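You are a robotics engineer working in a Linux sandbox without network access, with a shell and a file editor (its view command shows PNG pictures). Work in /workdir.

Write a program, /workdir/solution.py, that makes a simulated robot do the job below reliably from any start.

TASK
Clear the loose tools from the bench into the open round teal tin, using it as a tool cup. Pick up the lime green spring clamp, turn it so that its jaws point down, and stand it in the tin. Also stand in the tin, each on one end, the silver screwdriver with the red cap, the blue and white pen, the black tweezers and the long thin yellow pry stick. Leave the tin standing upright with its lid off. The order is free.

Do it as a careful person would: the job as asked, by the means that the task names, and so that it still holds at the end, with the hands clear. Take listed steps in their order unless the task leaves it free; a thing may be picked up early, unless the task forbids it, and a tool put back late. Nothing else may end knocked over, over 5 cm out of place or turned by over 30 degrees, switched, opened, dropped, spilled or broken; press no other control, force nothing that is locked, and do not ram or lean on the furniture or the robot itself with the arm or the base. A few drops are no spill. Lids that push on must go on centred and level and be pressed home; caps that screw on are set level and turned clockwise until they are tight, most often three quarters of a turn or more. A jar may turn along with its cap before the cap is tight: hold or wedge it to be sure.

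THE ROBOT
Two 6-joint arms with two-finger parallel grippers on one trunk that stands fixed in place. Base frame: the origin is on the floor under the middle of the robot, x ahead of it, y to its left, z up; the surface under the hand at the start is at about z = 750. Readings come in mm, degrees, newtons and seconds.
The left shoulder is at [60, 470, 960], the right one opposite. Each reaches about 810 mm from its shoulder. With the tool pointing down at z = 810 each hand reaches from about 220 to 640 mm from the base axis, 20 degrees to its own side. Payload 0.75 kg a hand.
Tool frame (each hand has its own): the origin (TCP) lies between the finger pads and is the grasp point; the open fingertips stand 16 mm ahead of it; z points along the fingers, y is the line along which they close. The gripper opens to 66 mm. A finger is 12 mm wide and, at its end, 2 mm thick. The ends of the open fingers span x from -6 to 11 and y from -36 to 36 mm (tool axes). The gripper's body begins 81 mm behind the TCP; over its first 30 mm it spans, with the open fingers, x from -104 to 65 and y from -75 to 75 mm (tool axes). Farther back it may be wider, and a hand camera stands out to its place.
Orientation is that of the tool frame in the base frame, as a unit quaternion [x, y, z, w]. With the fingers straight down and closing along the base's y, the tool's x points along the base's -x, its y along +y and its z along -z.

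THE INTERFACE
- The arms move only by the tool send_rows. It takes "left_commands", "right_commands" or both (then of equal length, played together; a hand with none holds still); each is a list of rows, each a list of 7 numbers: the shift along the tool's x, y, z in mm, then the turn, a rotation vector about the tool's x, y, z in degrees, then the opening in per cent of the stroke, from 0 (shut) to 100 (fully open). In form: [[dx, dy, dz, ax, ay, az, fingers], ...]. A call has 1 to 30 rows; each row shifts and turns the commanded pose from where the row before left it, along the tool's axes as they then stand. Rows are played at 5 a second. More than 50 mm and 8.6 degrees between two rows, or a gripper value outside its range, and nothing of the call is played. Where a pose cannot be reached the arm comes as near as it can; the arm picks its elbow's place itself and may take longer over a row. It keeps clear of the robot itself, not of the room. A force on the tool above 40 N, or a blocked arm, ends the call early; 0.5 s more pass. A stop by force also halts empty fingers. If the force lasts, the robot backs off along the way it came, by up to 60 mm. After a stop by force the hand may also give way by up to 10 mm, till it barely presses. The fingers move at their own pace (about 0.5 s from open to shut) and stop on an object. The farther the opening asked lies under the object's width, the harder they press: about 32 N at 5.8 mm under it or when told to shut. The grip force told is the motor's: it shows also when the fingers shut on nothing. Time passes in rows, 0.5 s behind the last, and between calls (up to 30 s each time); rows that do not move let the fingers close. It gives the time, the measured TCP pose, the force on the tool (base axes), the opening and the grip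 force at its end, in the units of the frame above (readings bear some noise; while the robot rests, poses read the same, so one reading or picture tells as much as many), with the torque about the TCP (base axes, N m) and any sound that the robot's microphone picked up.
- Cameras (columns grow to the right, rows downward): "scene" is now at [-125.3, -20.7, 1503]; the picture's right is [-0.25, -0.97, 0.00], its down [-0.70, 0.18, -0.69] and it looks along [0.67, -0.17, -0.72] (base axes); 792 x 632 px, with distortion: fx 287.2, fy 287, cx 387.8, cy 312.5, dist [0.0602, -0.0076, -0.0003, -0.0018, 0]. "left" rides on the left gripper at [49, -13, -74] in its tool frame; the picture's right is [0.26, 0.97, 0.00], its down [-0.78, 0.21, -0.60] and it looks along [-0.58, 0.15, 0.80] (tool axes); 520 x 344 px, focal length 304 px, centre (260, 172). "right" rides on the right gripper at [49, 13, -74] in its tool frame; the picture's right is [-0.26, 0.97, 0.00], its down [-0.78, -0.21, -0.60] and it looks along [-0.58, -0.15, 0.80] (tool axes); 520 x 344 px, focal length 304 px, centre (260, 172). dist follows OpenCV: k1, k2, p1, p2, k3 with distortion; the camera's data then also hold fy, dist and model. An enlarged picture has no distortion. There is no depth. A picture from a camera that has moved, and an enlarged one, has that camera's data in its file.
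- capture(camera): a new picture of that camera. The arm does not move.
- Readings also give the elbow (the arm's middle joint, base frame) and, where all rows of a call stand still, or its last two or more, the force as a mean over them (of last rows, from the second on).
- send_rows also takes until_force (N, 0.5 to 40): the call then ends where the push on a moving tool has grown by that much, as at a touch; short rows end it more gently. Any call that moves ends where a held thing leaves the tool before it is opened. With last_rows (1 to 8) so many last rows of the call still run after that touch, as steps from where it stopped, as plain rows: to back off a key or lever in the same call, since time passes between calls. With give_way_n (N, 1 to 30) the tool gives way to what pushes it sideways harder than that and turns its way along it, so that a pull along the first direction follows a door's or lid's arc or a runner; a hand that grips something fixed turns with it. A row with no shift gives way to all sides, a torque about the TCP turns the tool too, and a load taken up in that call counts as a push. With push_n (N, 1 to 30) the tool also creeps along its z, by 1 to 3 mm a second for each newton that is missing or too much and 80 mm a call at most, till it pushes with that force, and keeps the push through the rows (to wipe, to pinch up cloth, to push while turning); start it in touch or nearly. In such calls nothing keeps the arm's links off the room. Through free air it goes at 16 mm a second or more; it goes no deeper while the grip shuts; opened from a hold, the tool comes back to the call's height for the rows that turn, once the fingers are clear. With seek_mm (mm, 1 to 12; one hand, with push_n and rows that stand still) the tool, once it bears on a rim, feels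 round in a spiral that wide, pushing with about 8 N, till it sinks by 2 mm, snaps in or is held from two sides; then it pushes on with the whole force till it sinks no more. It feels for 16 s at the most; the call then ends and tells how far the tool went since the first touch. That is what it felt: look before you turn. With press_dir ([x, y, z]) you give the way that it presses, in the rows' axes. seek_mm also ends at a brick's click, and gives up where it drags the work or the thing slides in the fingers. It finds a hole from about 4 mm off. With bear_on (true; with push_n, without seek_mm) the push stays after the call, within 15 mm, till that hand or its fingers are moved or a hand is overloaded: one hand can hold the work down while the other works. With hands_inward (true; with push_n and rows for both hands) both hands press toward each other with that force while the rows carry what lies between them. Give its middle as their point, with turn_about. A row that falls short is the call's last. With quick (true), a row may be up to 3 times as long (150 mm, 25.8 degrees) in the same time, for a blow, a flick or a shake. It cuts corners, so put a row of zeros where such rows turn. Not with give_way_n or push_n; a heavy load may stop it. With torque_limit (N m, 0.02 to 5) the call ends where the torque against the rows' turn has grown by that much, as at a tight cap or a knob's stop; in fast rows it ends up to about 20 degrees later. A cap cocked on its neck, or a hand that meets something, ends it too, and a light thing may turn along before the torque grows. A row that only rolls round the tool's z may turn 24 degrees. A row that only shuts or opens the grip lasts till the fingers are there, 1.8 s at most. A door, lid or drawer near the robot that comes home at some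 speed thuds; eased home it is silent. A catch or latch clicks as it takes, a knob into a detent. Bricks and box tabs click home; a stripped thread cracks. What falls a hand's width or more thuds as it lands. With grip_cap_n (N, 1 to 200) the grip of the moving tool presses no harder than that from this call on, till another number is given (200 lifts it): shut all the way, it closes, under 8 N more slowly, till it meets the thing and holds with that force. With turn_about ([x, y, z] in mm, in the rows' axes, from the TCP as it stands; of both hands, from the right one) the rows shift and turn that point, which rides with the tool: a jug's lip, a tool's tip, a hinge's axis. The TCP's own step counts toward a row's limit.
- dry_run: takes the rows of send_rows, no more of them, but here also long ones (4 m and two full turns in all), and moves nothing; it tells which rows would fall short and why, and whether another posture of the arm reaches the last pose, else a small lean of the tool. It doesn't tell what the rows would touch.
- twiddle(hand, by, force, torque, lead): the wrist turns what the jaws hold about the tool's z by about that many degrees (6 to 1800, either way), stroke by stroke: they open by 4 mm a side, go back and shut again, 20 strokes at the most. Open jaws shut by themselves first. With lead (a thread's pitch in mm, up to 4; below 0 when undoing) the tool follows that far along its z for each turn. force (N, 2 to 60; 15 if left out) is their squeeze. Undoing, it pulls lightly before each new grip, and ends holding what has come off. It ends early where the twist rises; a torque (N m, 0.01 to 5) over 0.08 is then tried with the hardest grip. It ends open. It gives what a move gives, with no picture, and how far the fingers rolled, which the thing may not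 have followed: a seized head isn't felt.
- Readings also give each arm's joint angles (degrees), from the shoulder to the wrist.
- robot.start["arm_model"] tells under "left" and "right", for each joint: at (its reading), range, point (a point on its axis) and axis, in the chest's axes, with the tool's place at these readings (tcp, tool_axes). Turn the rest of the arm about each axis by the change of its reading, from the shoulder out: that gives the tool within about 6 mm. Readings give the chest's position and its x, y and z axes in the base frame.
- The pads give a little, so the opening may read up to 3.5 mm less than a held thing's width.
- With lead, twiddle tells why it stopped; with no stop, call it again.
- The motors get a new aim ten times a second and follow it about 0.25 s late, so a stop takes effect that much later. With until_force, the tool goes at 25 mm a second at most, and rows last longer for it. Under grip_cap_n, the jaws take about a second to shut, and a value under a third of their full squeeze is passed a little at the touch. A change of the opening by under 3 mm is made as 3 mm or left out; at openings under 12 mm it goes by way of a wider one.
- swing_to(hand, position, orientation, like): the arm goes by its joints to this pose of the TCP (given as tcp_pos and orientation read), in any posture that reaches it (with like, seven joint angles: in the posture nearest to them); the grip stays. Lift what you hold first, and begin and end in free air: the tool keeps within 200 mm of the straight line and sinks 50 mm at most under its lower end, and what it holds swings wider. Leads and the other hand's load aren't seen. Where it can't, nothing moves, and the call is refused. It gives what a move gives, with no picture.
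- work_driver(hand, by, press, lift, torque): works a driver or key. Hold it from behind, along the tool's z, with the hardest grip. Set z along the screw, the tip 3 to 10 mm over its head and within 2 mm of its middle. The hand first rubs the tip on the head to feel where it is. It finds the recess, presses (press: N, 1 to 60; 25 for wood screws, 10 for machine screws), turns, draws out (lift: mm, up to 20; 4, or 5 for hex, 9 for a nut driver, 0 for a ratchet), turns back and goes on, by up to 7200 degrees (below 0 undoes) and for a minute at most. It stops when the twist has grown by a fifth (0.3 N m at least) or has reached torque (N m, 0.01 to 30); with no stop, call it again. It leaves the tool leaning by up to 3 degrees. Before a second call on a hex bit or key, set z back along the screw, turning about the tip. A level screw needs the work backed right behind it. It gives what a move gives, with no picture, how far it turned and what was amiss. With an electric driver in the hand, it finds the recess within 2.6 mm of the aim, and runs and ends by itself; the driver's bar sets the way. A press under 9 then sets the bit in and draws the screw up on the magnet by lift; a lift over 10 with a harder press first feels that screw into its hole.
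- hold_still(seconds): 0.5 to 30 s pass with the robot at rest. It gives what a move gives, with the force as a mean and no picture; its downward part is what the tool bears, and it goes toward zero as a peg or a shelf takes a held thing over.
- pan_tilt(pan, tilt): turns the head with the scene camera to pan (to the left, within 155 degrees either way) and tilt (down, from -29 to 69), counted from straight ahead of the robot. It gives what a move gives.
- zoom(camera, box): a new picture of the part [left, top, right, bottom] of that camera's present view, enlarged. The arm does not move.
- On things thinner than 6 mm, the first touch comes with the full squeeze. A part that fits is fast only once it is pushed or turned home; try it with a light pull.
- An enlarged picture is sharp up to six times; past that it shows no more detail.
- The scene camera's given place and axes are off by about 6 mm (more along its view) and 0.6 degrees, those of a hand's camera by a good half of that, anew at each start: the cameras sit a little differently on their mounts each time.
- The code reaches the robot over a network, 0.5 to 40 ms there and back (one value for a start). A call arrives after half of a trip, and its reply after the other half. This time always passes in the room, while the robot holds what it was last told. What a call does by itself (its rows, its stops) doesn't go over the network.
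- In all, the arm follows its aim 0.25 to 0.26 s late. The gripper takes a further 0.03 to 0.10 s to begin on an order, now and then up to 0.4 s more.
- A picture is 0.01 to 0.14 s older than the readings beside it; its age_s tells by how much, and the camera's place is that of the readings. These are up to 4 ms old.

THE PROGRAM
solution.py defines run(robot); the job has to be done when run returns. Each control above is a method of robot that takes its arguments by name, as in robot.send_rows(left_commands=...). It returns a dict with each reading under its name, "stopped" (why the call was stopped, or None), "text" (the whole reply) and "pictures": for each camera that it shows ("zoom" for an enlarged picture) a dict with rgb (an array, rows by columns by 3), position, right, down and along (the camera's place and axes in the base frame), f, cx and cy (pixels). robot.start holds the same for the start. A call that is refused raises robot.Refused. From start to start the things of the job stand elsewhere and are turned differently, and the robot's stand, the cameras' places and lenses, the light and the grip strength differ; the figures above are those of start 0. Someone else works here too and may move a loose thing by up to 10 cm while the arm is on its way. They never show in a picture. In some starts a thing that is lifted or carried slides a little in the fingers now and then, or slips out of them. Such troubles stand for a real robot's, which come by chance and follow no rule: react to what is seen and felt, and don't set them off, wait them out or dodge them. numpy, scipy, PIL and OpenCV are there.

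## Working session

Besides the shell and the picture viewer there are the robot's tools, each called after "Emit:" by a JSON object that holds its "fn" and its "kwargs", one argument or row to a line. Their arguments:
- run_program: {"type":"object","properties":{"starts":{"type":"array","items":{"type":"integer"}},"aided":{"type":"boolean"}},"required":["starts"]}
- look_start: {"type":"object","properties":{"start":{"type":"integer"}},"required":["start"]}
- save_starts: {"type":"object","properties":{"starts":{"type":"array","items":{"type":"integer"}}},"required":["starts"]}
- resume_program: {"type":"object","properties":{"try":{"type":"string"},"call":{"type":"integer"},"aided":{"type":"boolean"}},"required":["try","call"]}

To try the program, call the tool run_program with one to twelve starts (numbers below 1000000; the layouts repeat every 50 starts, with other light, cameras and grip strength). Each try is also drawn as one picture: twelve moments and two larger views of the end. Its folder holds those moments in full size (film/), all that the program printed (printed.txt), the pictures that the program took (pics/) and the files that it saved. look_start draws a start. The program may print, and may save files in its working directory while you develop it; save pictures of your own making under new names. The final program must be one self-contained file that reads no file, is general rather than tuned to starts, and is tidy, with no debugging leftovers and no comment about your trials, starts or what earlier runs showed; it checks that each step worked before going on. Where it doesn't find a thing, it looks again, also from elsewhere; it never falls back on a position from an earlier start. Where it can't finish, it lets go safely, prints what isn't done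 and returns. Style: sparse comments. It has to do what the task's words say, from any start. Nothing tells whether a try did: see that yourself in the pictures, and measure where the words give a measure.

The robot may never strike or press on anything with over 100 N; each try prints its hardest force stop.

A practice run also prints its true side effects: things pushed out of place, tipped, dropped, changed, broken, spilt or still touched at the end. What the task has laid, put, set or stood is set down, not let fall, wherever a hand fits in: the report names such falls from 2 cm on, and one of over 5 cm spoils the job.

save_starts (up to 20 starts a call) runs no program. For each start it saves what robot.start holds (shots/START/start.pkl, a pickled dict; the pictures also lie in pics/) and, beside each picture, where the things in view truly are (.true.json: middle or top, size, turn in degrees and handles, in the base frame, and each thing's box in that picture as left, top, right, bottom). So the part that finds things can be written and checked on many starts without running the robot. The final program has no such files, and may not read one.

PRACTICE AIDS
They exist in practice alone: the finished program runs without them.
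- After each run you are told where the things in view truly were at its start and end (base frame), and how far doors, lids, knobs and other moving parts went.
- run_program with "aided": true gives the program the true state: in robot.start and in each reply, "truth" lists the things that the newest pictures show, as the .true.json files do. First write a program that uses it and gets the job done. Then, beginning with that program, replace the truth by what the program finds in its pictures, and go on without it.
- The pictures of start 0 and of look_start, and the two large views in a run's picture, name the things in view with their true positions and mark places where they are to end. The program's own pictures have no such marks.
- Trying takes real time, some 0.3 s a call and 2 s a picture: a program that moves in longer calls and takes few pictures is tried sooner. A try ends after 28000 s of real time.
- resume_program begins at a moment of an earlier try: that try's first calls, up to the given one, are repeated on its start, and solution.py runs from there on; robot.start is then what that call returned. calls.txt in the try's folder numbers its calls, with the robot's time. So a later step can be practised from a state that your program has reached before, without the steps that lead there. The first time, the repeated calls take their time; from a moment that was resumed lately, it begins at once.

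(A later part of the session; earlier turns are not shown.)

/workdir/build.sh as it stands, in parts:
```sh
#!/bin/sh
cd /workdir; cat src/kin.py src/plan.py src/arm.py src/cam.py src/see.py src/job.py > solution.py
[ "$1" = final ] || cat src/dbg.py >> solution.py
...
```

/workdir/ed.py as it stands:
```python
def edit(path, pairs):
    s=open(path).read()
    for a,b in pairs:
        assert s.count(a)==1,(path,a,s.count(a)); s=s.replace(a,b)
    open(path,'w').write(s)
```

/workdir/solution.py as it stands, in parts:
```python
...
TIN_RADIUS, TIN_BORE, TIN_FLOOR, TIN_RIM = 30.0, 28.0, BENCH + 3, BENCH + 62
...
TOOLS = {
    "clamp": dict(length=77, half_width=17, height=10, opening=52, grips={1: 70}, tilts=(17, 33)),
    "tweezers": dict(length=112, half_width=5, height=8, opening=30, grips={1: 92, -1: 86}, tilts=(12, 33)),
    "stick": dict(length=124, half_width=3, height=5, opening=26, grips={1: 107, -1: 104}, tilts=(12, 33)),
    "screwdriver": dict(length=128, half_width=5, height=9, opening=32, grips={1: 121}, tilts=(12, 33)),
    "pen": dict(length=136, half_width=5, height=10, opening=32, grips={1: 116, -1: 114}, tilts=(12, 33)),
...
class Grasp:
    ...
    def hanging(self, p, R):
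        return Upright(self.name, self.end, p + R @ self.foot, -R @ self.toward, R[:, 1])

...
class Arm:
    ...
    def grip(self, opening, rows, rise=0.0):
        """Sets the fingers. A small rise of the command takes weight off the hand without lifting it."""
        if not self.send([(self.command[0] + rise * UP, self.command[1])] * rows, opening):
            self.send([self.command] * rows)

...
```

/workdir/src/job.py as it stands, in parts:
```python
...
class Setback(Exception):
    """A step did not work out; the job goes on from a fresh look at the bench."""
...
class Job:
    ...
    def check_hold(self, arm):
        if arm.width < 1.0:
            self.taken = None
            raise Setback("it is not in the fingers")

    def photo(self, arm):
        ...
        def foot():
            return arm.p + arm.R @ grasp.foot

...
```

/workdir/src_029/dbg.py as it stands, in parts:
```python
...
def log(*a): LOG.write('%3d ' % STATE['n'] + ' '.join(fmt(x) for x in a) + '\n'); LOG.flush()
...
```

```bash
cd /workdir && cat src/cam.py src/see.py
```

```text
# ---------------------------------------------------------------- cameras

WOOD_TINT = np.array([0.19, 0.0, -0.37])
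WORK_AREA = np.array([(x, y, BENCH) for x in range(330, 561, 8) for y in range(-350, 451, 8)])


def ramp(x, low, high):
    return np.clip((x - low) / (high - low), 0, 1)


def balanced(rgb, cast):
    """The picture without its cast. Burnt-out white stays white, and burnt-out red on wood is restored."""
    r, g, b = (rgb * np.exp(-cast * ramp(rgb.min(-1, keepdims=True), 250, 220))).transpose(2, 0, 1)
    restored = g * np.clip(np.sqrt(g / (b + 1)), 1, 1.22) * ramp(rgb[..., 0], 240, 250)
    return np.dstack([np.maximum(r, restored), g, b]).astype(np.float32)


def colour_maps(logs):
    """How much each pixel is of each colour. Black and dull are log scales, of use only in differences."""
    r, g, b = logs.transpose(2, 0, 1)
    red, blue = r - g, b - g
    wood = ramp(red, -0.03, 0.04) * ramp(red, 0.5, 0.4) * ramp(red - blue, 0.2, 0.32) * ramp(red - blue, 1.25, 1.05)
    lit = (wood > 0.9) & (g > 4.0)
    light = logs.max(-1) - (np.median(r[lit]) if lit.any() else 5.1)
    return {
        "lime": ramp(red, -0.02, -0.14) * ramp(blue - red, -0.1, -0.3),
        "yellow": ramp(blue + red, -0.4, -0.7) * ramp(red, -0.08, 0.0) * ramp(red, 0.42, 0.3),
        "blue": ramp(blue, 0.2, 0.45) * ramp(red, 0.1, 0.0),
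        "red": ramp(red, 0.5, 0.8) * ramp(blue, -0.35, -0.15),
        "grey": ramp(np.abs(red - blue + 0.05), 0.4, 0.2) * ramp(np.abs(red), 0.25, 0.15) * ramp(light, -1.7, -1.2),
        "teal": ramp(red, -0.1, -0.25) * ramp(blue, -0.3, -0.15) * ramp(blue, 0.35, 0.2),
        "wood": wood * ramp(light, -1.3, -0.9),
        "black": -light / 0.7 - 0.8 * ramp(blue, 0.2, 0.4),
        "dull": -r,
    }


class View:
    """A picture and its camera, whose given place is moved by shift.
    Casts gathers the colour casts of that camera's pictures; their median is taken out."""

    def __init__(self, picture, casts, shift=0.0):
        self.position = np.array(picture["position"], float) + shift
        axes = np.array([picture[k] for k in ("right", "down", "along")], float).T
        self.axes = Rotation.from_matrix(axes).as_matrix()
        self.f = np.array([picture["f"], picture.get("fy", picture["f"])], float)
        self.centre = np.array([picture["cx"], picture["cy"]], float)
        self.dist = picture.get("dist")
        self.size = np.array(picture["rgb"].shape[1::-1])
        rgb = cv2.GaussianBlur(picture["rgb"].astype(np.float32), (0, 0), 0.8)
        casts += self.cast_on_wood(rgb)
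        self.logs = np.log(balanced(rgb, np.median(casts or [np.zeros(3)], 0)) + 10)
        self.as_read, self.change = (self.position, self.axes), None
        maps = colour_maps(self.logs)
        self.layer = {name: i for i, name in enumerate(maps)}
        self.maps = np.concatenate(list(maps.values())).astype(np.float32)
        self.clear = np.ones(picture["rgb"].shape[:2], np.float32)

    def cast_on_wood(self, rgb):
        """The cast, as a list of one or none, from the bench top where that is not dark, burnt out or paled by glare."""
        uv = self.project(WORK_AREA[(WORK_AREA - self.position) @ self.axes[:, 2] > 20])
        u, v = uv[((uv >= 0) & (uv < self.size)).all(1)].astype(int).T
        if len(u) < 200:
            return []
        logs = np.log(rgb[v, u] + 10)
        tints = (logs - logs[:, 1:2])[(logs[:, 1] > np.percentile(logs[:, 1], 60) - 0.4) & (rgb[v, u].max(1) < 245)]
        if len(tints) < 0.3 * len(logs):
            return []
        warmth = tints[:, 0] - tints[:, 2]
        return [np.median(tints[warmth >= np.median(warmth)], 0) - WOOD_TINT]

    def since(self, earlier, target):
        """Takes over the correction of an earlier view from the same place, and notes what has changed near the target."""
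        self.position = self.position + earlier.position - earlier.as_read[0]
        self.axes = earlier.axes @ earlier.as_read[1].T @ self.axes
        creep = np.c_[np.eye(2), self.project(target) - earlier.project(target)]
        self.change = self.logs - cv2.warpAffine(earlier.logs, creep, self.logs.shape[1::-1], borderMode=cv2.BORDER_REPLICATE)
        return self

    def project(self, points):
        d = (np.asarray(points, np.float32) - self.position.astype(np.float32)) @ self.axes.astype(np.float32)
        xy = d[..., :2] / np.maximum(d[..., 2:], 1)
        if self.dist is not None:
            r2 = (xy**2).sum(-1, keepdims=True)
            xy = xy * (1 + self.dist[0] * r2 + self.dist[1] * r2**2)
        return self.centre.astype(np.float32) + self.f.astype(np.float32) * xy

    def on_level(self, pixels, z):
        xy = (np.asarray(pixels, float) - self.centre) / self.f
        d = np.concatenate([xy, np.ones_like(xy[..., :1])], -1) @ self.axes.T
        return self.position + d * (z - self.position[2]) / np.minimum(d[..., 2:], -1e-3)

    def pixels_of(self, colour):
        i, height = self.layer[colour], self.size[1]
        return self.maps[i * height:(i + 1) * height]

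    def colour_at(self, uv, colours):
        """Colours names one map, or one for each place along the last axis of the pixels."""
        rows = np.array([self.layer[c] for c in np.atleast_1d(colours)], np.float32) * int(self.size[1])
        return lookup(self.maps, uv[..., 0] - 0.5, np.clip(uv[..., 1] - 0.5, 0, int(self.size[1]) - 1) + rows)

    def seen_at(self, uv):
        return lookup(self.clear, uv[..., 0] - 0.5, uv[..., 1] - 0.5, cv2.BORDER_CONSTANT)

    def hide(self, points, margin=0):
        """Leaves out the part of the picture that a body with these corners covers."""
        hull = cv2.convexHull(np.clip(self.project(points), -9999, 9999).astype(np.int32))
        cv2.fillConvexPoly(self.clear, hull, 0)
        cv2.polylines(self.clear, [hull], True, 0, 2 * int(margin) + 1)

    def hide_fingers(self, arm):
        h = arm.width / 2
        for side in (-1, 1):
            corners = [(x, side * y, z) for xs, ys, z in (((-4, 8), (h, h + 2), 16), ((-22, 22), (h + 6, h + 30), -45))
                       for x in xs for y in ys]
            self.hide(arm.p + np.array(corners) @ arm.R.T, self.f[0] / 50)


def lookup(image, u, v, border=cv2.BORDER_REPLICATE):
    rows = (np.resize(a.astype(np.float32, copy=False), (a.size // 256 + 1, 256)) for a in (u, v))
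    found = cv2.remap(image, *rows, cv2.INTER_LINEAR, borderMode=border)
    return found.reshape(-1, *image.shape[2:])[:u.size].reshape(u.shape + image.shape[2:])


def box_corners(centre, half):
    return centre + np.array([(x, y, z) for x in (-1, 1) for y in (-1, 1) for z in (-1, 1)]) * half


def pillar(centre, radius, top):
    ring = centre * [1, 1, 0] + radius * heading(np.arange(0, 360, 20.0))
    return np.concatenate([ring + BENCH * UP, ring + top * UP])


# ---------------------------------------------------------------- seeing

KNOT_CELLS = 8
SEEN_IN_TIN = {"clamp": 0.6, "tweezers": 0.07, "stick": 0.02, "screwdriver": 0.03, "pen": 0.09}

# Stretches of each tool from its tail to its head: where the stretch ends, its colour, and there
# how far its two arms lie from the middle, their half width and their half height.
SHAPES = {
    "clamp": [(0, "lime", 15, 2.2, 5), (46, "lime", 4.3, 4, 5), (77, "lime", 2.7, 2.7, 5)],
    "open clamp": [(0, "lime", 4.2, 2.2, 5), (46, "lime", 4.5, 4, 5), (77, "lime", 9.7, 2.7, 5)],
    "screwdriver": [(0, "red", 0, 5.5, 5.5), (10, "red", 0, 5.5, 5.5), (10.1, "grey", 0, 3, 3), (45, "grey", 0, 3, 3),
                    (49, "grey", 0, 4.5, 4.5), (94, "grey", 0, 4.5, 4.5), (103, "grey", 0, 2, 2),
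                    (103.1, "black", 0, 1, 1), (128, "black", 0, 1, 1)],
    "pen": [(0, "blue", 0, 3, 3), (4, "blue", 0, 5.5, 5.5), (38, "blue", 0, 5.5, 5.5), (97, "grey", 0, 4.7, 4.7),
            (126, "blue", 0, 4.7, 4.7), (136, "blue", 0, 1, 1)],
    "tweezers": [(0, "black", 0, 1, 3.5), (16, "black", 0.8, 0.8, 4), (62, "black", 3.6, 0.8, 4.5), (112, "black", 4.4, 0.6, 1.2)],
    "stick": [(0, "yellow", 0, 2.5, 2.5), (114, "yellow", 0, 2.5, 2.5), (124, "yellow", 0, 0.8, 0.8)],
}


def outline(shape, step):
    """Stations along a shape, with one more beyond each end."""
    ends, colours, *sizes = zip(*SHAPES[shape])
    count = round(ends[-1] / step)
    along = np.concatenate([[-2], (np.arange(count) + 0.5) * ends[-1] / count, [ends[-1] + 2]])
    part = np.clip(np.searchsorted(ends, along), 0, len(ends) - 1)
    return along, np.array(colours)[part], *(np.interp(along, ends, size) for size in sizes)


def standing_out(view, shape, tail, axis, across, step, tin, on_wood):
    """For each pose and station: how well the tool stands out from both its sides, and whether that is in view."""
    along, colours, spread, half_width, half_height = outline(shape, step)
    middle = (tail[:, None] + along[:, None] * axis[:, None]).astype(np.float32)
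    sight = view.position - (tail + along.mean() * axis)
    sideways = unit(np.cross(axis, sight))
    facing = (sideways * across).sum(-1, keepdims=True)
    flat, edgewise = np.abs(facing), np.sqrt(np.maximum(1 - facing**2, 0))
    half = np.where(spread > 0, half_width * flat + half_height * edgewise, np.hypot(half_width * flat, half_height * edgewise))
    uv = view.project(middle)
    wide = view.project(middle + sideways[:, None]) - uv
    arm = view.project(middle + spread[:, None] * (np.sign(facing) * across)[:, None]) - uv if spread.any() else 0
    inner = arm + np.maximum(half - spread * flat, 0)[..., None] / 2 * wide
    outer = arm + (half + 1 + 0.3 * step)[..., None] * wide
    probes = uv + np.stack([inner, -inner, outer, -outer])
    a, b, left, right = view.colour_at(probes, colours)
    value = np.clip((a + b) / 2 - np.maximum(left, right), -0.2, 1)
    if view.change is not None:
        a, b, left, right = lookup(view.change, probes[..., 0] - 0.5, probes[..., 1] - 0.5)
        fresh = np.minimum(*(np.abs((a + b) / 2 - side).sum(-1) for side in (left, right))) - np.abs(left - right).sum(-1) / 4
        value = 0.4 * value + 0.6 * np.clip(fresh / 0.7, 0, 1)
    if on_wood:
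        value *= view.colour_at(uv + np.stack([outer + 2 * wide, -outer - 2 * wide]), "wood").mean(0)**2
    seen = view.seen_at(uv) * np.where(colours == "red", 2.5, 1)
    if tin is not None:
        seen *= over_rim(view, middle, tin) * np.linalg.norm(np.cross(axis, unit(sight)), axis=-1, keepdims=True)
    return value, seen


def over_rim(view, points, tin):
    """Whether the camera sees points that are in or above the tin."""
    sight = view.position - points
    back = (TIN_RIM - points[..., 2]) / sight[..., 2]
    mouth = np.hypot(points[..., 0] + back * sight[..., 0] - tin[0], points[..., 1] + back * sight[..., 1] - tin[1])
    return np.where(back > 0, ramp(mouth, TIN_BORE, TIN_BORE - 2), 1)


def match(views, shape, poses, step, tin=None, on_wood=False):
    """About 0.8 where the views show the whole tool plainly, and below 0 where it is missing."""
    values = []
    for view in views:
        value, seen = standing_out(view, shape, *poses, step, tin, on_wood)
        beyond = (seen * np.maximum(value, 0))[:, [0, -1]].sum(1)
        values.append(((seen * (value - 0.15))[:, 1:-1].sum(1) - beyond) / (value.shape[1] - 2))
    return (np.mean(values, 0) + np.min(values, 0)) / 2


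def clamp_match(views, tin):
    """A measure of how well a clamp in the tin explains the lime there; its arms hide too much for outlines."""
    along, _, spread, _, _ = (a[1:-1] for a in outline("clamp", 5.0))
    patches = []
    for view in views:
        zone = np.zeros_like(view.clear)
        cv2.fillConvexPoly(zone, cv2.convexHull(view.project(pillar(tin, 46, TIN_RIM + 24)).astype(np.int32)), 1)
        v, u = np.nonzero(view.pixels_of("lime") * zone > 0.5)
        patches.append((np.c_[u, v] + 0.5)[RANDOM.permutation(len(u))[:60]])

    def measure(tail, axis, across):
        arms = tail[:, None, None] + along[:, None] * axis[:, None, None] + np.outer([-1, 1], spread)[..., None] * across[:, None, None]
        total = 0
        for view, pixels in zip(views, patches):
            uv = view.project(arms)
            seen = view.seen_at(uv) * over_rim(view, arms, tin)
            total = total + (seen * (view.colour_at(uv, "lime") - 0.8)).mean((1, 2))
            if len(pixels):
                first, span = uv[:, :, None, 0], uv[:, :, None, -1] - uv[:, :, None, 0]
                part = np.clip(((pixels - first) * span).sum(-1) / ((span**2).sum(-1) + 1), 0, 1)
                apart = np.linalg.norm(pixels - first - part[..., None] * span, axis=-1).min(1)
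                apart *= np.linalg.norm(view.position - tin) / view.f[0]
                total = total + (1 / (1 + (apart / 7)**2)).mean(1)
        return total / len(views)

    return measure


def climb(score, seeds, spread, climbers=16, rounds=14, brood=30):
    """The best parameters found by random steps from the best seeds. Score takes them and a coarseness."""
    values = np.concatenate([score(part, 7.0) for part in np.array_split(seeds, len(seeds) // 4000 + 1)])
    best = []
    for _ in range(min(climbers, len(seeds))):
        best.append(seeds[values.argmax()])
        values[(np.abs(seeds - best[-1]) <= spread).all(1)] = -np.inf
    best = np.array(best)
    for i in range(rounds):
        keep = max(2, round(climbers * 0.87**i))
        best = best[:keep]
        steps = RANDOM.standard_t(3, (len(best), brood * climbers // keep, len(spread))) * spread * 0.8**i
        steps *= RANDOM.random(steps.shape) < 0.7
        steps[:, 0] = 0
        tried = best[:, None] + steps
        values = score(tried.reshape(-1, len(spread)), 5.0 if i < rounds / 3 else 2.5).reshape(len(best), -1)
        best = tried[np.arange(len(best)), values.argmax(1)][np.argsort(-values.max(1))]
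    return best[0], values.max()


def spots_of(view, colour, z, count):
    """Random places on the level z at which the picture shows thin things of a colour."""
    image = view.pixels_of(colour)
    if colour == "black":
        image = ramp(cv2.morphologyEx(image, cv2.MORPH_TOPHAT, np.ones((25, 25))), 0.4, 0.9)
    v, u = np.nonzero(image * view.clear > 0.5)
    chosen = RANDOM.permutation(len(u))[:count]
    return view.on_level(np.c_[u[chosen], v[chosen]] + 0.5, z)


def lying_poses(name, params):
    axis = heading(params[:, 2])
    middle = np.c_[params[:, :2], np.full(len(params), BENCH + TOOLS[name]["height"] / 2)]
    return middle - axis * TOOLS[name]["length"] / 2, axis, np.cross(UP, axis)


def lying_near(views, tool, off, askew, on_wood=False):
    """The tool as seen near where it is thought to lie, and how well it matches."""
    thought, doubt = np.array([*tool.middle[:2], bearing(tool.axis)]), np.array([off, off, askew])

    def score(params, step):
        value = match(views, tool.name, lying_poses(tool.name, params), step, on_wood=on_wood)
        return value - 0.01 * (((params - thought) / doubt)**2).sum(1)

    found, value = climb(score, thought + 1.4 * doubt * RANDOM.normal(size=(3000, 3)), np.array([2.5, 2.5, 2.5]), 8)
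    return Lying(tool.name, found, heading(found[2])), value


def lying_anywhere(view, name, allowed):
    """The best match for a tool among the allowed places, and how good it is."""
    length = TOOLS[name]["length"]
    key = SHAPES[name][0][1]
    spots = spots_of(view, key, BENCH + 4, 60000)
    spots = spots[allowed(spots)]
    if not len(spots):
        return None, -1.0
    cells = np.unique(np.round(spots[:, :2] / 6), axis=0, return_index=True)[1]
    spots = spots[RANDOM.choice(cells, 16000)]
    angles = RANDOM.uniform(0, 360, len(spots))
    ends, colours = zip(*[part[:2] for part in SHAPES[name]])
    keyed = [s for s in range(1, length) if colours[np.searchsorted(ends, s)] == key]
    middles = spots + (length / 2 - RANDOM.choice(keyed, len(spots)))[:, None] * heading(angles)

    def score(params, step):
        return match([view], name, lying_poses(name, params), step, on_wood=True) - ~allowed(params)

    found, _ = climb(score, np.c_[middles[:, :2], angles], np.array([4.0, 4.0, 3.0]))
    tools = [lying_near([view], Lying(name, found, end * heading(found[2])), 5, 2, True) for end in (1, -1)]
    return max(tools, key=lambda pair: pair[1])


def upright_poses(name, end, foot, rise, across):
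    across = unit(across - (across * rise).sum(-1, keepdims=True) * rise)
    return (foot + TOOLS[name]["length"] * rise, -rise, across) if end > 0 else (foot, rise, across)


def held_near(views, tool, reach, tin, off, askew):
    """The tool, held at reach above its foot, as seen near where it is thought to hang, and how well it matches."""
    shape = "open clamp" if tool.name == "clamp" else tool.name
    doubt = np.array([off, off, 0.7 * off, *[reach * np.radians(askew)] * 2])

    def pose(params):
        rise = unit(reach * tool.rise + params[:, 3:] @ np.eye(2, 3))
        return tool.foot + params[:, :3] + reach * (tool.rise - rise), rise

    def score(params, step):
        poses = upright_poses(tool.name, tool.end, *pose(params), tool.across)
        return match(views, shape, poses, step, tin) - 0.02 * np.log1p((params / doubt)**2 / 2).sum(1)

    found, value = climb(score, doubt * RANDOM.standard_t(5, (16000, 5)), np.full(5, 3.0), rounds=16, brood=40)
    foot, rise = pose(found[None])
    return Upright(tool.name, tool.end, foot[0], rise[0], tool.across), value


def standing_near(views, tool, tin, off):
    """A tool in the tin as seen, its foot thought to be within about off of where it was, and how well it matches."""
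    room = TIN_BORE - min(tool.spec["half_width"], 4)
    mouth = tool.foot + tool.rise * (TIN_RIM - tool.foot[2]) / tool.rise[2]
    thought = np.array([*(tool.foot - tin)[:2], tool.foot[2] - TIN_FLOOR, *(mouth - tin)[:2], bearing(tool.across) / 6])

    def pose(params):
        foot = np.append(tin[:2], TIN_FLOOR) + params[:, :3]
        return foot, unit(np.append(tin[:2], TIN_RIM) + params[:, 3:5] @ np.eye(2, 3) - foot), heading(6 * params[:, 5])

    def score(params, step):
        radii = np.stack([np.hypot(params[:, 0], params[:, 1]), np.hypot(params[:, 3], params[:, 4])])
        cost = 0.01 * np.maximum(0, radii - room).sum(0) + 0.002 * np.abs(params[:, 2]) + 0.01 * np.maximum(0, -3 - params[:, 2])
        cost += 0.015 * np.log1p(((params - thought)[:, :2]**2).sum(1) / off**2) + 0.1 * np.maximum(0, params[:, 2] - 45)
        poses = upright_poses(tool.name, tool.end, *pose(params))
        return (lime(*poses) if lime else match(views, tool.name, poses, step, tin)) - cost

    lime = clamp_match(views, tin) if tool.name == "clamp" else None
    count = 6000
    near = thought + RANDOM.normal(size=(count // 3, 6)) * 3
    mouths = heading(RANDOM.uniform(0, 360, count)) * room * RANDOM.random((count, 1))**0.3
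    far = np.c_[thought[:2] + RANDOM.normal(size=(count, 2)) * off, RANDOM.exponential(4, count), mouths[:, :2], RANDOM.uniform(0, 30, count)]
    found, value = climb(score, np.concatenate([near, far]), np.full(6, 2.5), rounds=16, brood=40)
    foot, rise, across = pose(found[None])
    return Upright(tool.name, tool.end, foot[0], rise[0], upright_poses(tool.name, 1, foot, rise, across)[2][0]), value


def tin_match(view, centres, step, turns=None):
    """How well the picture shows an open tin at each of the places, the camera being turned by turns."""
    gap = 0.6 + 0.35 * step
    toward = bearing(view.position - centres)[:, None]
    ring = heading(toward + np.linspace(0, 360, round(120 / step), endpoint=False))
    far = heading(toward + np.linspace(95, 265, round(60 / step)))
    wall = heading(toward + np.repeat([-85, 85], round(24 / step)))
    base = heading(toward + np.linspace(-60, 60, round(24 / step)))
    levels = np.tile(np.linspace(BENCH + 8, TIN_RIM - 2, round(24 / step)), 2)[:, None]

    def read(colour, ways, radius, z):
        points = centres[:, None] + radius * ways + (z - BENCH) * UP
        if turns is not None:
            points = view.position + (points - view.position) @ turns
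        uv = view.project(points)
        return view.colour_at(uv, colour), view.seen_at(uv)

    def edge(colour, ways, radius, z, contrast):
        (inside, seen), (outside, _) = (read(colour, ways, radius + way * gap, z) for way in (-1, 1))
        return (np.clip((inside - outside) / contrast, -0.3, 1) * seen).mean(1)

    rim = np.clip((read("black", ring, TIN_BORE - gap - 0.5, TIN_RIM)[0] - read("black", ring, TIN_BORE + 1, TIN_RIM)[0]) / 0.5, -0.3, 1)
    teal = read("teal", ring, TIN_BORE - 4, TIN_RIM)[0].mean(1)
    sides = 0.8 * edge("dull", far, TIN_RADIUS, TIN_RIM, 0.9) + 0.5 * edge("dull", wall, TIN_RADIUS, levels, 0.6)
    bodiless = ramp(read("black", base, TIN_RADIUS, BENCH + 28)[0], 0.7, 0.3).mean(1)
    return (sides + 0.7 * edge("dull", base, TIN_RADIUS, BENCH, 0.4) + 1.5 * rim.mean(1) + 0.5 * teal - 1.5 * bodiless) / 4


def tin_near(views, seeds):
    """The tin's place, sought from the seeds, and how well it matches."""
    def score(xy, step):
        return np.mean([tin_match(view, xy @ np.eye(2, 3) + BENCH * UP, step) for view in views], 0)

    if not len(seeds):
        return None, -1.0
    seeds = seeds[RANDOM.integers(len(seeds), size=5000), :2] + RANDOM.normal(size=(5000, 2)) * 6
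    found, value = climb(score, seeds, np.full(2, 3.0), 8, 12, 16)
    return np.append(found, BENCH), value


def find_lid(view):
    """The lid's place and how well it matches: a teal disc with wood around it."""
    ring = heading(np.arange(0, 360, 15.0))

    def score(xy, step):
        def share(colour, radius):
            uv = view.project((xy @ np.eye(2, 3) + LID_TOP * UP)[:, None] + radius * ring)
            return (view.colour_at(uv, colour) * view.seen_at(uv)).mean(1)

        return (share("teal", 15) + share("teal", LID_RADIUS - 2) - share("teal", LID_RADIUS + 3) + share("wood", 46)) / 3

    spots = spots_of(view, "teal", LID_TOP, 4000)
    if not len(spots):
        return None, -1.0
    found, value = climb(score, spots[:, :2], np.full(2, 3.0), 8, 10, 16)
    return np.append(found, BENCH), value


def hide_tin(bench, view):
    view.hide(pillar(bench.tin, TIN_RADIUS + 3, TIN_RIM), 1)
    for tool in bench.standing.values():
        view.hide(box_corners(tool.points()[:, None], 7).reshape(-1, 3), 1)


def draw_charts(bench, view):
    """Whatever is not wood, nor a thing of the job, may be equipment as tall as the picture allows.
    What the tools in the tin screen off is taken from the last picture with the tin empty."""
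    hide_tin(bench, view)
    screened = view.clear == 0
    if bench.lid is not None:
        view.hide(pillar(bench.lid, LID_RADIUS + 3, LID_TOP), 2)
    for tool in bench.lying.values():
        view.hide(np.concatenate([pillar(end, tool.spec["half_width"], BENCH + 10) for end in tool.points()[::8]]), 1)
    cells = CHART_CORNER + CHART_CELL * np.stack(np.indices(CHART_SIZE), -1)
    u, v = np.moveaxis(view.project(cells) - 0.5, -1, 0)
    bare, warmth = view.pixels_of("wood"), view.logs[..., 0] - view.logs[..., 2]
    usual = np.median(lookup(warmth, u[..., 0], v[..., 0])[lookup(bare, u[..., 0], v[..., 0]) > 0.5])
    bare = ndimage.median_filter(np.maximum(bare * (warmth < usual + 0.2), 1 - view.clear), 3)
    if bench.standing:
        bare[screened] = bench.bare[screened]
    else:
        bench.bare = bare
    wood = lookup(ndimage.grey_opening(bare, 5), u, v, cv2.BORDER_CONSTANT) > 0.5
    patches, _ = ndimage.label(ndimage.binary_erosion(wood[..., 0], iterations=7))
    wide = np.isin(patches, 1 + np.flatnonzero(np.bincount(patches.ravel())[1:] > 150))
    spots, _ = ndimage.label(~wood[..., 0], np.ones((3, 3)))
    wood[np.bincount(spots.ravel())[spots] <= KNOT_CELLS] = True
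    top = ndimage.binary_dilation(wide, iterations=13, mask=wood[..., 0])
    behind_edge = np.cumsum(top, 0) > 3
    solid = np.logical_and.accumulate(~wood, 2) & behind_edge[..., None] & (cells[..., 2] <= BENCH + EQUIPMENT_HEIGHT)
    bench.room = CHART_CELL * ndimage.distance_transform_edt(top)
    bench.headroom = CHART_CELL * (ndimage.distance_transform_edt(~solid) - ndimage.distance_transform_edt(solid) + solid - 0.5)


def align_on_tin(view, tin):
    """Corrects the camera of a view so that it sees the tin where that stands; returns how well it matches."""
    look = unit(np.append(tin[:2], TIN_RIM) - view.position)
    side = unit(np.cross(look, UP))
    frame = np.array([side, np.cross(look, side), look])
    doubt = np.array([6.0, 6.0, 4.0, 4.0, 12.0])

    # The turn of the camera about its three axes, and its place: round the tin in height, and along its view.
    def camera(params):
        orbit = spin(params[:, 3:4] * side)
        shift = (orbit @ look) * (params[:, 4:] - distance) + distance * look
        return orbit @ spin(params[:, :3] * [1, 1, 2] @ frame), shift

    def score(params, step):
        turns, shift = camera(params)
        return tin_match(view, tin - shift, step, turns) - 0.01 * ((params / doubt)**2).sum(1)

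    distance = np.linalg.norm(np.append(tin[:2], TIN_RIM) - view.position)
    seeds = RANDOM.normal(size=(8000, 5)) * doubt * [1, 1, 0.3, 0.5, 0.5]
    found, value = climb(score, seeds, np.array([0.5, 0.5, 1.0, 2.0, 5.0]), 8, 16, 40)
    turns, shift = camera(found[None])
    view.axes, view.position = turns[0] @ view.axes, view.position + shift[0]
    return value
```

```bash
cd /workdir && cp -r src src_034 && PYTHONPATH=. python - <<'E'
from ed import edit
edit('src/job.py',[('''        if arm.width < 1.0:
            self.taken = None
            raise Setback("it is not in the fingers")
''','''        """A tool lost over the tin is taken to be in it, until it is seen elsewhere."""
        if arm.width < 1.0:
            tool, self.taken = self.taken[0].hanging(arm.p, arm.R), None
            if np.linalg.norm((tool.foot - self.bench.tin)[:2]) < TIN_RADIUS:
                tool.foot[2] = TIN_FLOOR
                self.bench.standing[tool.name] = tool
                self.unseen.add(tool.name)
            raise Setback("it is not in the fingers")
''')])
E
cat > src/inject2.py <<'E'

# ---- injected troubles (practice only)
_measure = Job.measure_hold
def measure_hold(job, grasp, earlier, spot, off, askew):
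    if 'drops' not in STATE:
        rng = np.random.default_rng(int(abs(job.robot.start['left_tcp_pos'][0]) * 10))
        STATE['drops'] = dict(zip(rng.permutation(list(TOOLS))[:2], (12, 3)))
        log('TROUBLES', STATE['drops'])
    if STATE['drops'].get(grasp.name) == off:
        del STATE['drops'][grasp.name]; arm = job.arms[grasp.hand]
        log('INJECT over tin', off); arm.grip(24 + arm.width, 4); arm.grip(0, 4)
    return _measure(job, grasp, earlier, spot, off, askew)
Job.measure_hold = measure_hold
E
./build.sh && cat src/inject2.py >> solution.py && cat src/dbg.py | head -104
```

```text
import pickle, time, os, traceback
LOG = open('log.txt', 'w'); META = []; TRUTH = []; STATE = dict(n=0, t=0)
NAMES = dict(screwdriver='red capped screwdriver', pen='blue pen', tweezers='black tweezers', stick='yellow pry stick', clamp='lime spring clamp')
def fmt(x):
    if isinstance(x, (float, np.floating)): return '%.2f' % x
    if isinstance(x, np.ndarray): return '[' + ' '.join('%.1f' % v for v in x.ravel()) + ']'
    return str(x)
def log(*a): LOG.write('%3d ' % STATE['n'] + ' '.join(fmt(x) for x in a) + '\n'); LOG.flush()
class Spy:
    def __init__(self, robot): self.r = robot; self.start = robot.start; self.Refused = robot.Refused
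    def __getattr__(self, name):
        def call(**k):
            reply = getattr(self.r, name)(**k); STATE['n'] += 1; STATE['t'] = reply.get('time_s', STATE['t'])
            if name not in ('zoom', 'capture'):
                import re
                shape = re.sub(r'[-0-9.]+', '#', reply['text'])
                for line in shape.splitlines():
                    if line not in STATE.setdefault('lines', set()) and name == 'send_rows' and STATE['n'] > 2 or 'short' in line or 'reach' in line:
                        log('TEXT', reply['text'].splitlines()[shape.splitlines().index(line)][:300])
                    STATE['lines'].add(line)
            if reply.get('stopped'): log('STOP', reply['stopped'])
            if name in ('zoom', 'capture'):
                TRUTH[:] = reply.get('truth', [])
                META.append(dict(n=STATE['n'], truth=list(TRUTH), keys=[x for x in reply if x not in ('pictures', 'truth', 'text')]))
            return reply
        return call
def spy(owner, name, before=None, after=None):
    f = owner[name] if isinstance(owner, dict) else getattr(owner, name)
    def g(*a, **k):
        if before: before(*a, **k)
        r = f(*a, **k)
        if after: after(r, *a, **k)
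        return r
    if isinstance(owner, dict): owner[name] = g
    else: setattr(owner, name, g)
def keep(tag, **k):
    if META: META[-1].setdefault('fits', []).append(dict(tag=tag, **k))
def cams(views): return [(v.position, v.axes) for v in views]
def lean(t): return 'lean %.0f@%.0f' % (np.degrees(np.arccos(t.rise[2])), bearing(t.rise))
G = globals()
def a_near(r, views, tool, off, askew, on_wood=False):
    if not on_wood:
        log('  near', r[1], (r[0].middle - tool.middle)[:2], float(wrap(bearing(r[0].axis) - bearing(tool.axis)))); keep('near', tool=vars(r[0]), prior=vars(tool))
spy(G, 'lying_near', after=a_near)
def a_any(r, view, name, allowed): STATE.setdefault('any', []).append('%s %.2f' % (name[:3], r[1]))
spy(G, 'lying_anywhere', after=a_any)
def a_tin(r, views, seeds): STATE.setdefault('any', []).append('tin %.2f' % r[1]); STATE['tin'] = r[1]
spy(G, 'tin_near', after=a_tin)
spy(G, 'find_lid', after=lambda r, v: STATE.setdefault('any', []).append('lid %.2f' % r[1]))
def a_survey(r, job):
    b = job.bench
    log('SURVEY t=%.0f' % STATE['t'], ', '.join(STATE.pop('any', [])), 'tin', b.tin, *[n[:3] + fmt(np.array([*t.middle[:2], bearing(t.axis)])) for n, t in b.lying.items()])
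    keep('survey', tin=b.tin, lid=b.lid, lying={n: vars(t) for n, t in b.lying.items()})
    if not os.path.exists('bench.pkl') and b.room is not None:
        pickle.dump(dict(tin=b.tin, lid=b.lid, lying={n: (t.middle, t.axis) for n, t in b.lying.items()}, room=b.room.astype(np.float16), headroom=b.headroom.astype(np.float16)), open('bench.pkl', 'wb'))
spy(Job, 'survey', before=lambda j: STATE.pop('any', 0), after=a_survey)
spy(Job, 'pick', before=lambda j, g, t: log('PICK', t.name, g.hand, np.array([g.end, g.reach, g.tilt, g.roll, g.skew, g.cost]), "aside %d" % g.aside, "fix", j.scene_shift[:2]), after=lambda r, j, g, t: log('  lifted', j.arms[g.hand].width, 'grip z', j.taken[1][2] - g.pose(t)[0][2]))
spy(Job, 'relay', before=lambda j, g, t, s: log('RELAY to', s.middle[:2], float(bearing(s.axis))))
spy(Job, 'lay', before=lambda j, g, p, R: log('  lay', p))
def a_feel(r, arm, end, rise=UP, point=np.zeros(3), step=2.0):
    o = arm.p + arm.R @ point - end; log('  felt', bool(o[2] > 0), arm.p - STATE['p0'], 'astray', (o - rise * o[2] / rise[2])[:2], 'force', arm.force)
spy(Arm, 'feel', before=lambda arm, *a, **k: STATE.update(p0=arm.p), after=a_feel)
def a_align(r, view, tin): log('  align', r, 'tin', STATE['tin'], tin[:2], spin_of(view.axes @ STATE['cam'][1].T), view.position - STATE['cam'][0]); keep('align', cam=cams([view]), tin=tin)
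spy(G, 'align_on_tin', before=lambda v, t: STATE.update(cam=(v.position, v.axes)), after=a_align)
def a_standing(r, views, tool, tin, off):
    log('    in', tool.name, r[1], r[0].foot - tin - [0, 0, 3], lean(r[0])); keep('standing', tool=vars(r[0]), prior=vars(tool), cam=cams(views), tin=tin)
spy(G, 'standing_near', after=a_standing)
def a_held(r, views, tool, reach, tin, off, askew):
    log('  held', r[1], r[0].foot - tool.foot, '%.1f deg' % np.degrees(np.arccos(np.clip(r[0].rise @ tool.rise, -1, 1))), 'tin', STATE['tin']); keep('held', tool=vars(r[0]), prior=vars(tool), cam=cams(views), tin=tin, reach=reach)
spy(G, 'held_near', after=a_held)
def a_way(r, bench, grasp, blocked):
    STATE['floor'] = r[0]; log('  way', (r[0] - bench.tin)[:2], 'lean %.0f@%.0f' % (np.degrees(np.arccos(r[2][2])), bearing(r[2])), 'az %.0f' % bearing(r[1][:, 2]))
spy(G, 'way_in', after=a_way)
def a_lower(r, job, grasp, earlier, spot, blocked):
    arm = job.arms[grasp.hand]
    log('  DOWN' if r else '  NOT IN', (arm.p + arm.R @ grasp.foot if r else blocked[-1] if blocked else np.zeros(3)) - job.bench.tin - [0, 0, 3])
def b_sync(arm): STATE['c0'] = arm.command
def a_sync(r, arm):
    if arm.command is not STATE['c0']: log('RESYNC', arm.hand, STATE['c0'][0] - arm.command[0], spin_of(STATE['c0'][1] @ arm.command[1].T))
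spy(Arm, 'resync', before=b_sync, after=a_sync)
spy(Job, 'lower_in', after=a_lower)
def a_route(r, bench, hand, start, goal, opening, load, other):
    gap = path_gap(bench, hand, r, opening, load, other)
    if gap.min() < 8: log('  tight route', hand, gap[0], gap.min(), gap[-1])
spy(G, 'route', after=a_route)
TRACE = open('trace.txt', 'w')
def a_read(r, arm, reply):
    if hasattr(arm, 'command'):
        import inspect
        who = [f.function for f in inspect.stack(0)[2:7] if f.function not in ('g', 'send', 'follow')]
        TRACE.write('%3d %s %-14s p %s cmd-p %s F %s w %.1f/%.0f g %.0f q %s\n' % (STATE['n'], arm.hand[0], '<'.join(who[:2]), fmt(arm.p), fmt(STATE['cmd'] - arm.p), fmt(arm.force), arm.width, arm.opening, reply[arm.hand + '_finger_force'], np.round(arm.q).astype(int))); TRACE.flush()
spy(Arm, 'read', after=a_read)
spy(Arm, 'send', before=lambda arm, poses, *a, **k: STATE.update(cmd=poses[-1][0]))
_init = Setback.__init__
def _setback(self, *a): log('SETBACK', *a); _init(self, *a)
Setback.__init__ = _setback
_run = run
def run(robot):
    try: _run(Spy(robot))
    except Exception: log(traceback.format_exc()); print(traceback.format_exc()[-600:])
    finally:
        log('END t=%.0f' % STATE['t']); pickle.dump(META, open('meta.pkl', 'wb'))
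```

Emit:
{"fn": "run_program", "kwargs": {
  "starts": [111,114,116,118],
  "aided": true
}}

```text
start 111: the program ran to its end; ended at 583 s after 421 calls; force stops 0; side effects: clamp was dropped, not set down; picture: runs/035_start111/film.png
truly, at the start (base frame, mm): lime spring clamp middle [468.0, -80.0, 755.0], turned -109.0 degrees; teal tin top [532.0, 126.0, 754.0], turned -163.0 degrees; red capped screwdriver middle [392.0, 159.0, 755.0], turned -51.0 degrees; blue pen middle [396.0, -62.0, 755.0], turned -117.0 degrees; black tweezers middle [525.0, 305.0, 754.0], turned -163.0 degrees; yellow pry stick middle [446.0, 404.0, 752.0], turned 106.0 degrees; clamp arm middle [453.0, -75.0, 755.0], turned to -0.0 degrees (shut 0.0, open 28.0); red capped screwdriver swivel middle [433.0, 109.0, 755.0], turned to -0.0 degrees (shut 0.0, open 360.0); teal tin middle [532.0, 126.0, 781.0], turned -163.0 degrees; black tweezers leg middle [524.0, 309.0, 754.0], turned to -0.0 degrees (shut 0.0, open 4.0); teal tin lid middle [550.0, 380.0, 755.0], turned -90.0 degrees; glue brush middle [620.0, -62.0, 754.0], turned -90.0 degrees; test button middle [645.0, 25.0, 773.0], slid to -0.0 (shut 0.0, open 2.0); heating plate switch middle [663.0, 310.0, 782.0], turned to -9.0 degrees (shut -9.0, open 9.0); shielded earpiece speaker middle [647.0, 380.0, 754.0], turned -88.0 degrees; logic board middle [635.0, -160.0, 751.0], turned -86.0 degrees
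truly, at the end (base frame, mm): lime spring clamp middle [518.0, 109.0, 793.0], turned -7.0 degrees; teal tin top [530.0, 126.0, 754.0], turned -163.0 degrees; red capped screwdriver middle [542.0, 128.0, 802.0], turned -10.0 degrees; blue pen middle [548.0, 136.0, 811.0], turned 169.0 degrees; black tweezers middle [612.0, 130.0, 811.0], turned 8.0 degrees; yellow pry stick middle [547.0, 120.0, 805.0], turned -18.0 degrees; squeezed glue tube middle [498.0, 644.0, 757.0], turned -90.0 degrees; teal tin lid middle [550.0, 380.0, 755.0], turned -90.0 degrees; blue test board middle [623.0, 544.0, 757.0], turned -45.0 degrees; right white box middle [592.0, 681.0, 778.0], turned -93.0 degrees; curing button middle [670.0, -440.0, 813.0], slid to -0.0 (shut 0.0, open 2.0); shielded earpiece speaker middle [647.0, 380.0, 754.0], turned -88.0 degrees; removed phone display middle [624.0, 719.0, 807.0], turned -128.0 degrees; large foam tray middle [521.0, 798.0, 761.0], turned -95.0 degrees
truly, parts that move: clamp arm turns from 0 (shut) to 28 (open) degrees: -0 at the start, -0 to 28 on the way, -0 at the end; red capped screwdriver swivel turns from 0 (shut) to 360 (open) degrees: -0 at the start, -0 to 13.6 on the way, 1.4 at the end; black tweezers leg turns from 0 (shut) to 4 (open) degrees: -0 at the start, -0 to 3.9 on the way, -0 at the end; test button slides from 0 (shut) to 2 (open) mm: -0 at the start, -0 to -0 on the way, -0 at the end; heating plate switch turns from -9 (shut) to 9 (open) degrees: -9 at the start, -9 to -9 on the way, -9 at the end; curing button slides from 0 (shut) to 2 (open) mm: -0 at the start, -0 to -0 on the way, -0 at the end; heat dial turns from 0 (shut) to 180 (open) degrees: 0 at the start, 0 to 0 on the way, 0 at the end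; cleaner start button slides from 0 (shut) to 2 (open) mm: -0 at the start, -0 to -0 on the way, -0 at the end
tweezers: it is not in the fingers
clamp: it is not in the fingers

start 114: the program ran to its end; ended at 618 s after 471 calls; force stops 1, the hardest at 40 N; side effects: driver red was dropped, not set down; picture: runs/035_start114/film.png
truly, at the start (base frame, mm): lime spring clamp middle [605.0, -40.0, 755.0], turned -69.0 degrees; teal tin top [546.0, 93.0, 754.0], turned 113.0 degrees; red capped screwdriver middle [476.0, 158.0, 755.0], turned 90.0 degrees; blue pen middle [497.0, -196.0, 755.0], turned -21.0 degrees; black tweezers middle [519.0, 265.0, 754.0], turned 11.0 degrees; yellow pry stick middle [489.0, 358.0, 752.0], turned -11.0 degrees; red capped screwdriver swivel middle [476.0, 223.0, 755.0], turned to -0.0 degrees (shut 0.0, open 360.0); black tweezers leg middle [519.0, 261.0, 754.0], turned to -0.0 degrees (shut 0.0, open 4.0); teal tin middle [546.0, 93.0, 781.0], turned 113.0 degrees; teal tin lid middle [600.0, 330.0, 755.0], turned -90.0 degrees; heating plate switch middle [713.0, 260.0, 782.0], turned to -9.0 degrees (shut -9.0, open 9.0); heat dial middle [703.0, 114.0, 779.0], turned to 0.0 degrees (shut 0.0, open 180.0); shielded earpiece speaker middle [697.0, 330.0, 754.0], turned -88.0 degrees; clamp arm middle [590.0, -46.0, 755.0], turned to -0.0 degrees (shut 0.0, open 28.0); curing button middle [720.0, -490.0, 813.0], slid to -0.0 (shut 0.0, open 2.0)
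truly, at the end (base frame, mm): lime spring clamp middle [559.0, 84.0, 792.0], turned -68.0 degrees; teal tin top [546.0, 92.0, 754.0], turned 114.0 degrees; red capped screwdriver middle [554.0, 102.0, 803.0], turned 21.0 degrees; blue pen middle [536.0, 110.0, 811.0], turned -102.0 degrees; black tweezers middle [563.0, 96.0, 802.0], turned -33.0 degrees; yellow pry stick middle [554.0, 109.0, 806.0], turned 23.0 degrees; squeezed glue tube middle [548.0, 594.0, 757.0], turned -90.0 degrees; teal tin lid middle [600.0, 330.0, 755.0], turned -90.0 degrees; right white box middle [642.0, 631.0, 778.0], turned -93.0 degrees; blue test board middle [673.0, 494.0, 757.0], turned -45.0 degrees; large foam tray middle [571.0, 748.0, 761.0], turned -95.0 degrees
truly, parts that move: red capped screwdriver swivel turns from 0 (shut) to 360 (open) degrees: -0 at the start, -45.6 to -0 on the way, -38.7 at the end; black tweezers leg turns from 0 (shut) to 4 (open) degrees: -0 at the start, -0 to 3.9 on the way, -0 at the end; heating plate switch turns from -9 (shut) to 9 (open) degrees: -9 at the start, -9 to -9 on the way, -9 at the end; heat dial turns from 0 (shut) to 180 (open) degrees: 0 at the start, 0 to 0 on the way, 0 at the end; clamp arm turns from 0 (shut) to 28 (open) degrees: -0 at the start, -0 to 28 on the way, -0 at the end; curing button slides from 0 (shut) to 2 (open) mm: -0 at the start, -0 to -0 on the way, -0 at the end; test button slides from 0 (shut) to 2 (open) mm: -0 at the start, -0 to -0 on the way, -0 at the end; cleaner start button slides from 0 (shut) to 2 (open) mm: -0 at the start, -0 to -0 on the way, -0 at the end
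screwdriver: it is not in the fingers
pen: it is not in the fingers

start 116: the program ran to its end; ended at 470 s after 358 calls; force stops 0; side effects: none; picture: runs/035_start116/film.png
truly, at the start (base frame, mm): lime spring clamp middle [507.0, 5.0, 755.0], turned -84.0 degrees; teal tin top [588.0, 29.0, 754.0], turned -12.0 degrees; red capped screwdriver middle [456.0, 145.0, 754.0], turned 176.0 degrees; blue pen middle [472.0, -224.0, 755.0], turned 54.0 degrees; black tweezers middle [619.0, 202.0, 754.0], turned -4.0 degrees; yellow pry stick middle [493.0, 330.0, 752.0], turned 47.0 degrees; yellow microfibre cloth middle [748.0, -612.0, 751.0], its own corners [[666.0, -533.0, 751.0], [669.0, -690.0, 751.0], [826.0, -690.0, 751.0], [823.0, -532.0, 751.0]], 100% lying open; teal tin lid middle [600.0, 330.0, 755.0], turned -90.0 degrees; curing button middle [720.0, -490.0, 813.0], slid to -0.0 (shut 0.0, open 2.0); black tweezers leg middle [619.0, 198.0, 754.0], turned to -0.0 degrees (shut 0.0, open 4.0); clamp arm middle [491.0, 3.0, 755.0], turned to -0.0 degrees (shut 0.0, open 28.0); teal tin middle [588.0, 29.0, 781.0], turned -12.0 degrees; heating plate switch middle [713.0, 260.0, 782.0], turned to -9.0 degrees (shut -9.0, open 9.0); shielded earpiece speaker middle [697.0, 330.0, 754.0], turned -88.0 degrees; curing drawer middle [754.0, -455.0, 765.0], slid to 0.0 (shut 0.0, open 150.0)
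truly, at the end (base frame, mm): lime spring clamp middle [594.0, 12.0, 793.0], turned -151.0 degrees; teal tin top [588.0, 29.0, 754.0], turned -14.0 degrees; red capped screwdriver middle [602.0, 31.0, 803.0], turned -26.0 degrees; blue pen middle [611.0, 36.0, 818.0], turned -35.0 degrees; black tweezers middle [595.0, 18.0, 799.0], turned 157.0 degrees; yellow pry stick middle [602.0, 24.0, 802.0], turned -25.0 degrees; small glue cap middle [475.0, 629.0, 751.0], turned -90.0 degrees; squeezed glue tube middle [548.0, 594.0, 757.0], turned -90.0 degrees; teal tin lid middle [600.0, 330.0, 755.0], turned -90.0 degrees; pink pick middle [642.0, 620.0, 761.0], turned -28.0 degrees; right white box middle [642.0, 631.0, 778.0], turned -93.0 degrees; large foam tray middle [571.0, 748.0, 761.0], turned -95.0 degrees; blue test board middle [673.0, 494.0, 757.0], turned -45.0 degrees; white tablet frame middle [561.0, 753.0, 753.0], turned -96.0 degrees
truly, parts that move: curing button slides from 0 (shut) to 2 (open) mm: -0 at the start, -0 to -0 on the way, -0 at the end; black tweezers leg turns from 0 (shut) to 4 (open) degrees: -0 at the start, -0 to 3.9 on the way, -0 at the end; clamp arm turns from 0 (shut) to 28 (open) degrees: -0 at the start, -0 to 28 on the way, -0 at the end; heating plate switch turns from -9 (shut) to 9 (open) degrees: -9 at the start, -9 to -9 on the way, -9 at the end; curing drawer slides from 0 (shut) to 150 (open) mm: 0 at the start, 0 to 0 on the way, 0 at the end; red capped screwdriver swivel turns from 0 (shut) to 360 (open) degrees: 0 at the start, -11.3 to 0.5 on the way, -11.3 at the end; heat dial turns from 0 (shut) to 180 (open) degrees: 0 at the start, 0 to 0 on the way, 0 at the end; test button slides from 0 (shut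) to 2 (open) mm: -0 at the start, -0 to -0 on the way, -0 at the end
stick: it is not in the fingers
screwdriver: it is not in the fingers

start 118: the program ran to its end; ended at 543 s after 410 calls; force stops 0; side effects: driver red was dropped, not set down; picture: runs/035_start118/film.png
truly, at the start (base frame, mm): lime spring clamp middle [381.0, -71.0, 755.0], turned -54.0 degrees; teal tin top [484.0, 115.0, 754.0], turned 27.0 degrees; red capped screwdriver middle [366.0, 53.0, 755.0], turned -4.0 degrees; blue pen middle [367.0, -146.0, 755.0], turned -9.0 degrees; black tweezers middle [426.0, 222.0, 754.0], turned -155.0 degrees; yellow pry stick middle [406.0, 405.0, 752.0], turned 82.0 degrees; clamp arm middle [368.0, -81.0, 755.0], turned to -0.0 degrees (shut 0.0, open 28.0); red capped screwdriver swivel middle [431.0, 49.0, 755.0], turned to -0.0 degrees (shut 0.0, open 360.0); teal tin middle [484.0, 115.0, 781.0], turned 27.0 degrees; black tweezers leg middle [424.0, 226.0, 754.0], turned to -0.0 degrees (shut 0.0, open 4.0); glue brush middle [570.0, -62.0, 754.0], turned -90.0 degrees; test button middle [595.0, 25.0, 773.0], slid to -0.0 (shut 0.0, open 2.0); logic board middle [585.0, -160.0, 751.0], turned -86.0 degrees; teal tin lid middle [500.0, 380.0, 755.0], turned -90.0 degrees; speaker tester middle [625.0, 55.0, 763.0], turned -90.0 degrees; charging pad middle [645.0, -68.0, 755.0], turned -90.0 degrees
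truly, at the end (base frame, mm): lime spring clamp middle [476.0, 131.0, 791.0], turned -165.0 degrees; teal tin top [486.0, 116.0, 754.0], turned 30.0 degrees; red capped screwdriver middle [497.0, 122.0, 802.0], turned 14.0 degrees; blue pen middle [505.0, 103.0, 815.0], turned 12.0 degrees; black tweezers middle [499.0, 110.0, 803.0], turned -173.0 degrees; yellow pry stick middle [497.0, 129.0, 803.0], turned 15.0 degrees; teal tin lid middle [500.0, 380.0, 755.0], turned -90.0 degrees; squeezed glue tube middle [448.0, 644.0, 757.0], turned -90.0 degrees; blue test board middle [573.0, 544.0, 757.0], turned -45.0 degrees; curing button middle [620.0, -440.0, 813.0], slid to -0.0 (shut 0.0, open 2.0); right white box middle [542.0, 681.0, 778.0], turned -93.0 degrees; shielded earpiece speaker middle [597.0, 380.0, 754.0], turned -88.0 degrees; removed phone display middle [574.0, 719.0, 807.0], turned -128.0 degrees; slim earpiece speaker middle [625.0, 381.0, 753.0], turned -91.0 degrees; glue pot lid middle [588.0, -303.0, 766.0], turned -90.0 degrees; clear mixed flex bag middle [623.0, 382.0, 754.0]
truly, parts that move: clamp arm turns from 0 (shut) to 28 (open) degrees: -0 at the start, -0 to 28 on the way, -0 at the end; red capped screwdriver swivel turns from 0 (shut) to 360 (open) degrees: -0 at the start, -16.1 to 8.2 on the way, 8.1 at the end; black tweezers leg turns from 0 (shut) to 4 (open) degrees: -0 at the start, -0 to 3.9 on the way, -0 at the end; test button slides from 0 (shut) to 2 (open) mm: -0 at the start, -0 to -0 on the way, -0 at the end; curing button slides from 0 (shut) to 2 (open) mm: -0 at the start, -0 to -0 on the way, -0 at the end; heat dial turns from 0 (shut) to 180 (open) degrees: 0 at the start, 0 to 0 on the way, 0 at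 the end; heating plate switch turns from -9 (shut) to 9 (open) degrees: -9 at the start, -9 to -9 on the way, -9 at the end; cleaner start button slides from 0 (shut) to 2 (open) mm: -0 at the start, -0 to -0 on the way, -0 at the end
clamp: it is out of reach that way
tweezers: it is not in the fingers
screwdriver: it is not in the fingers
```

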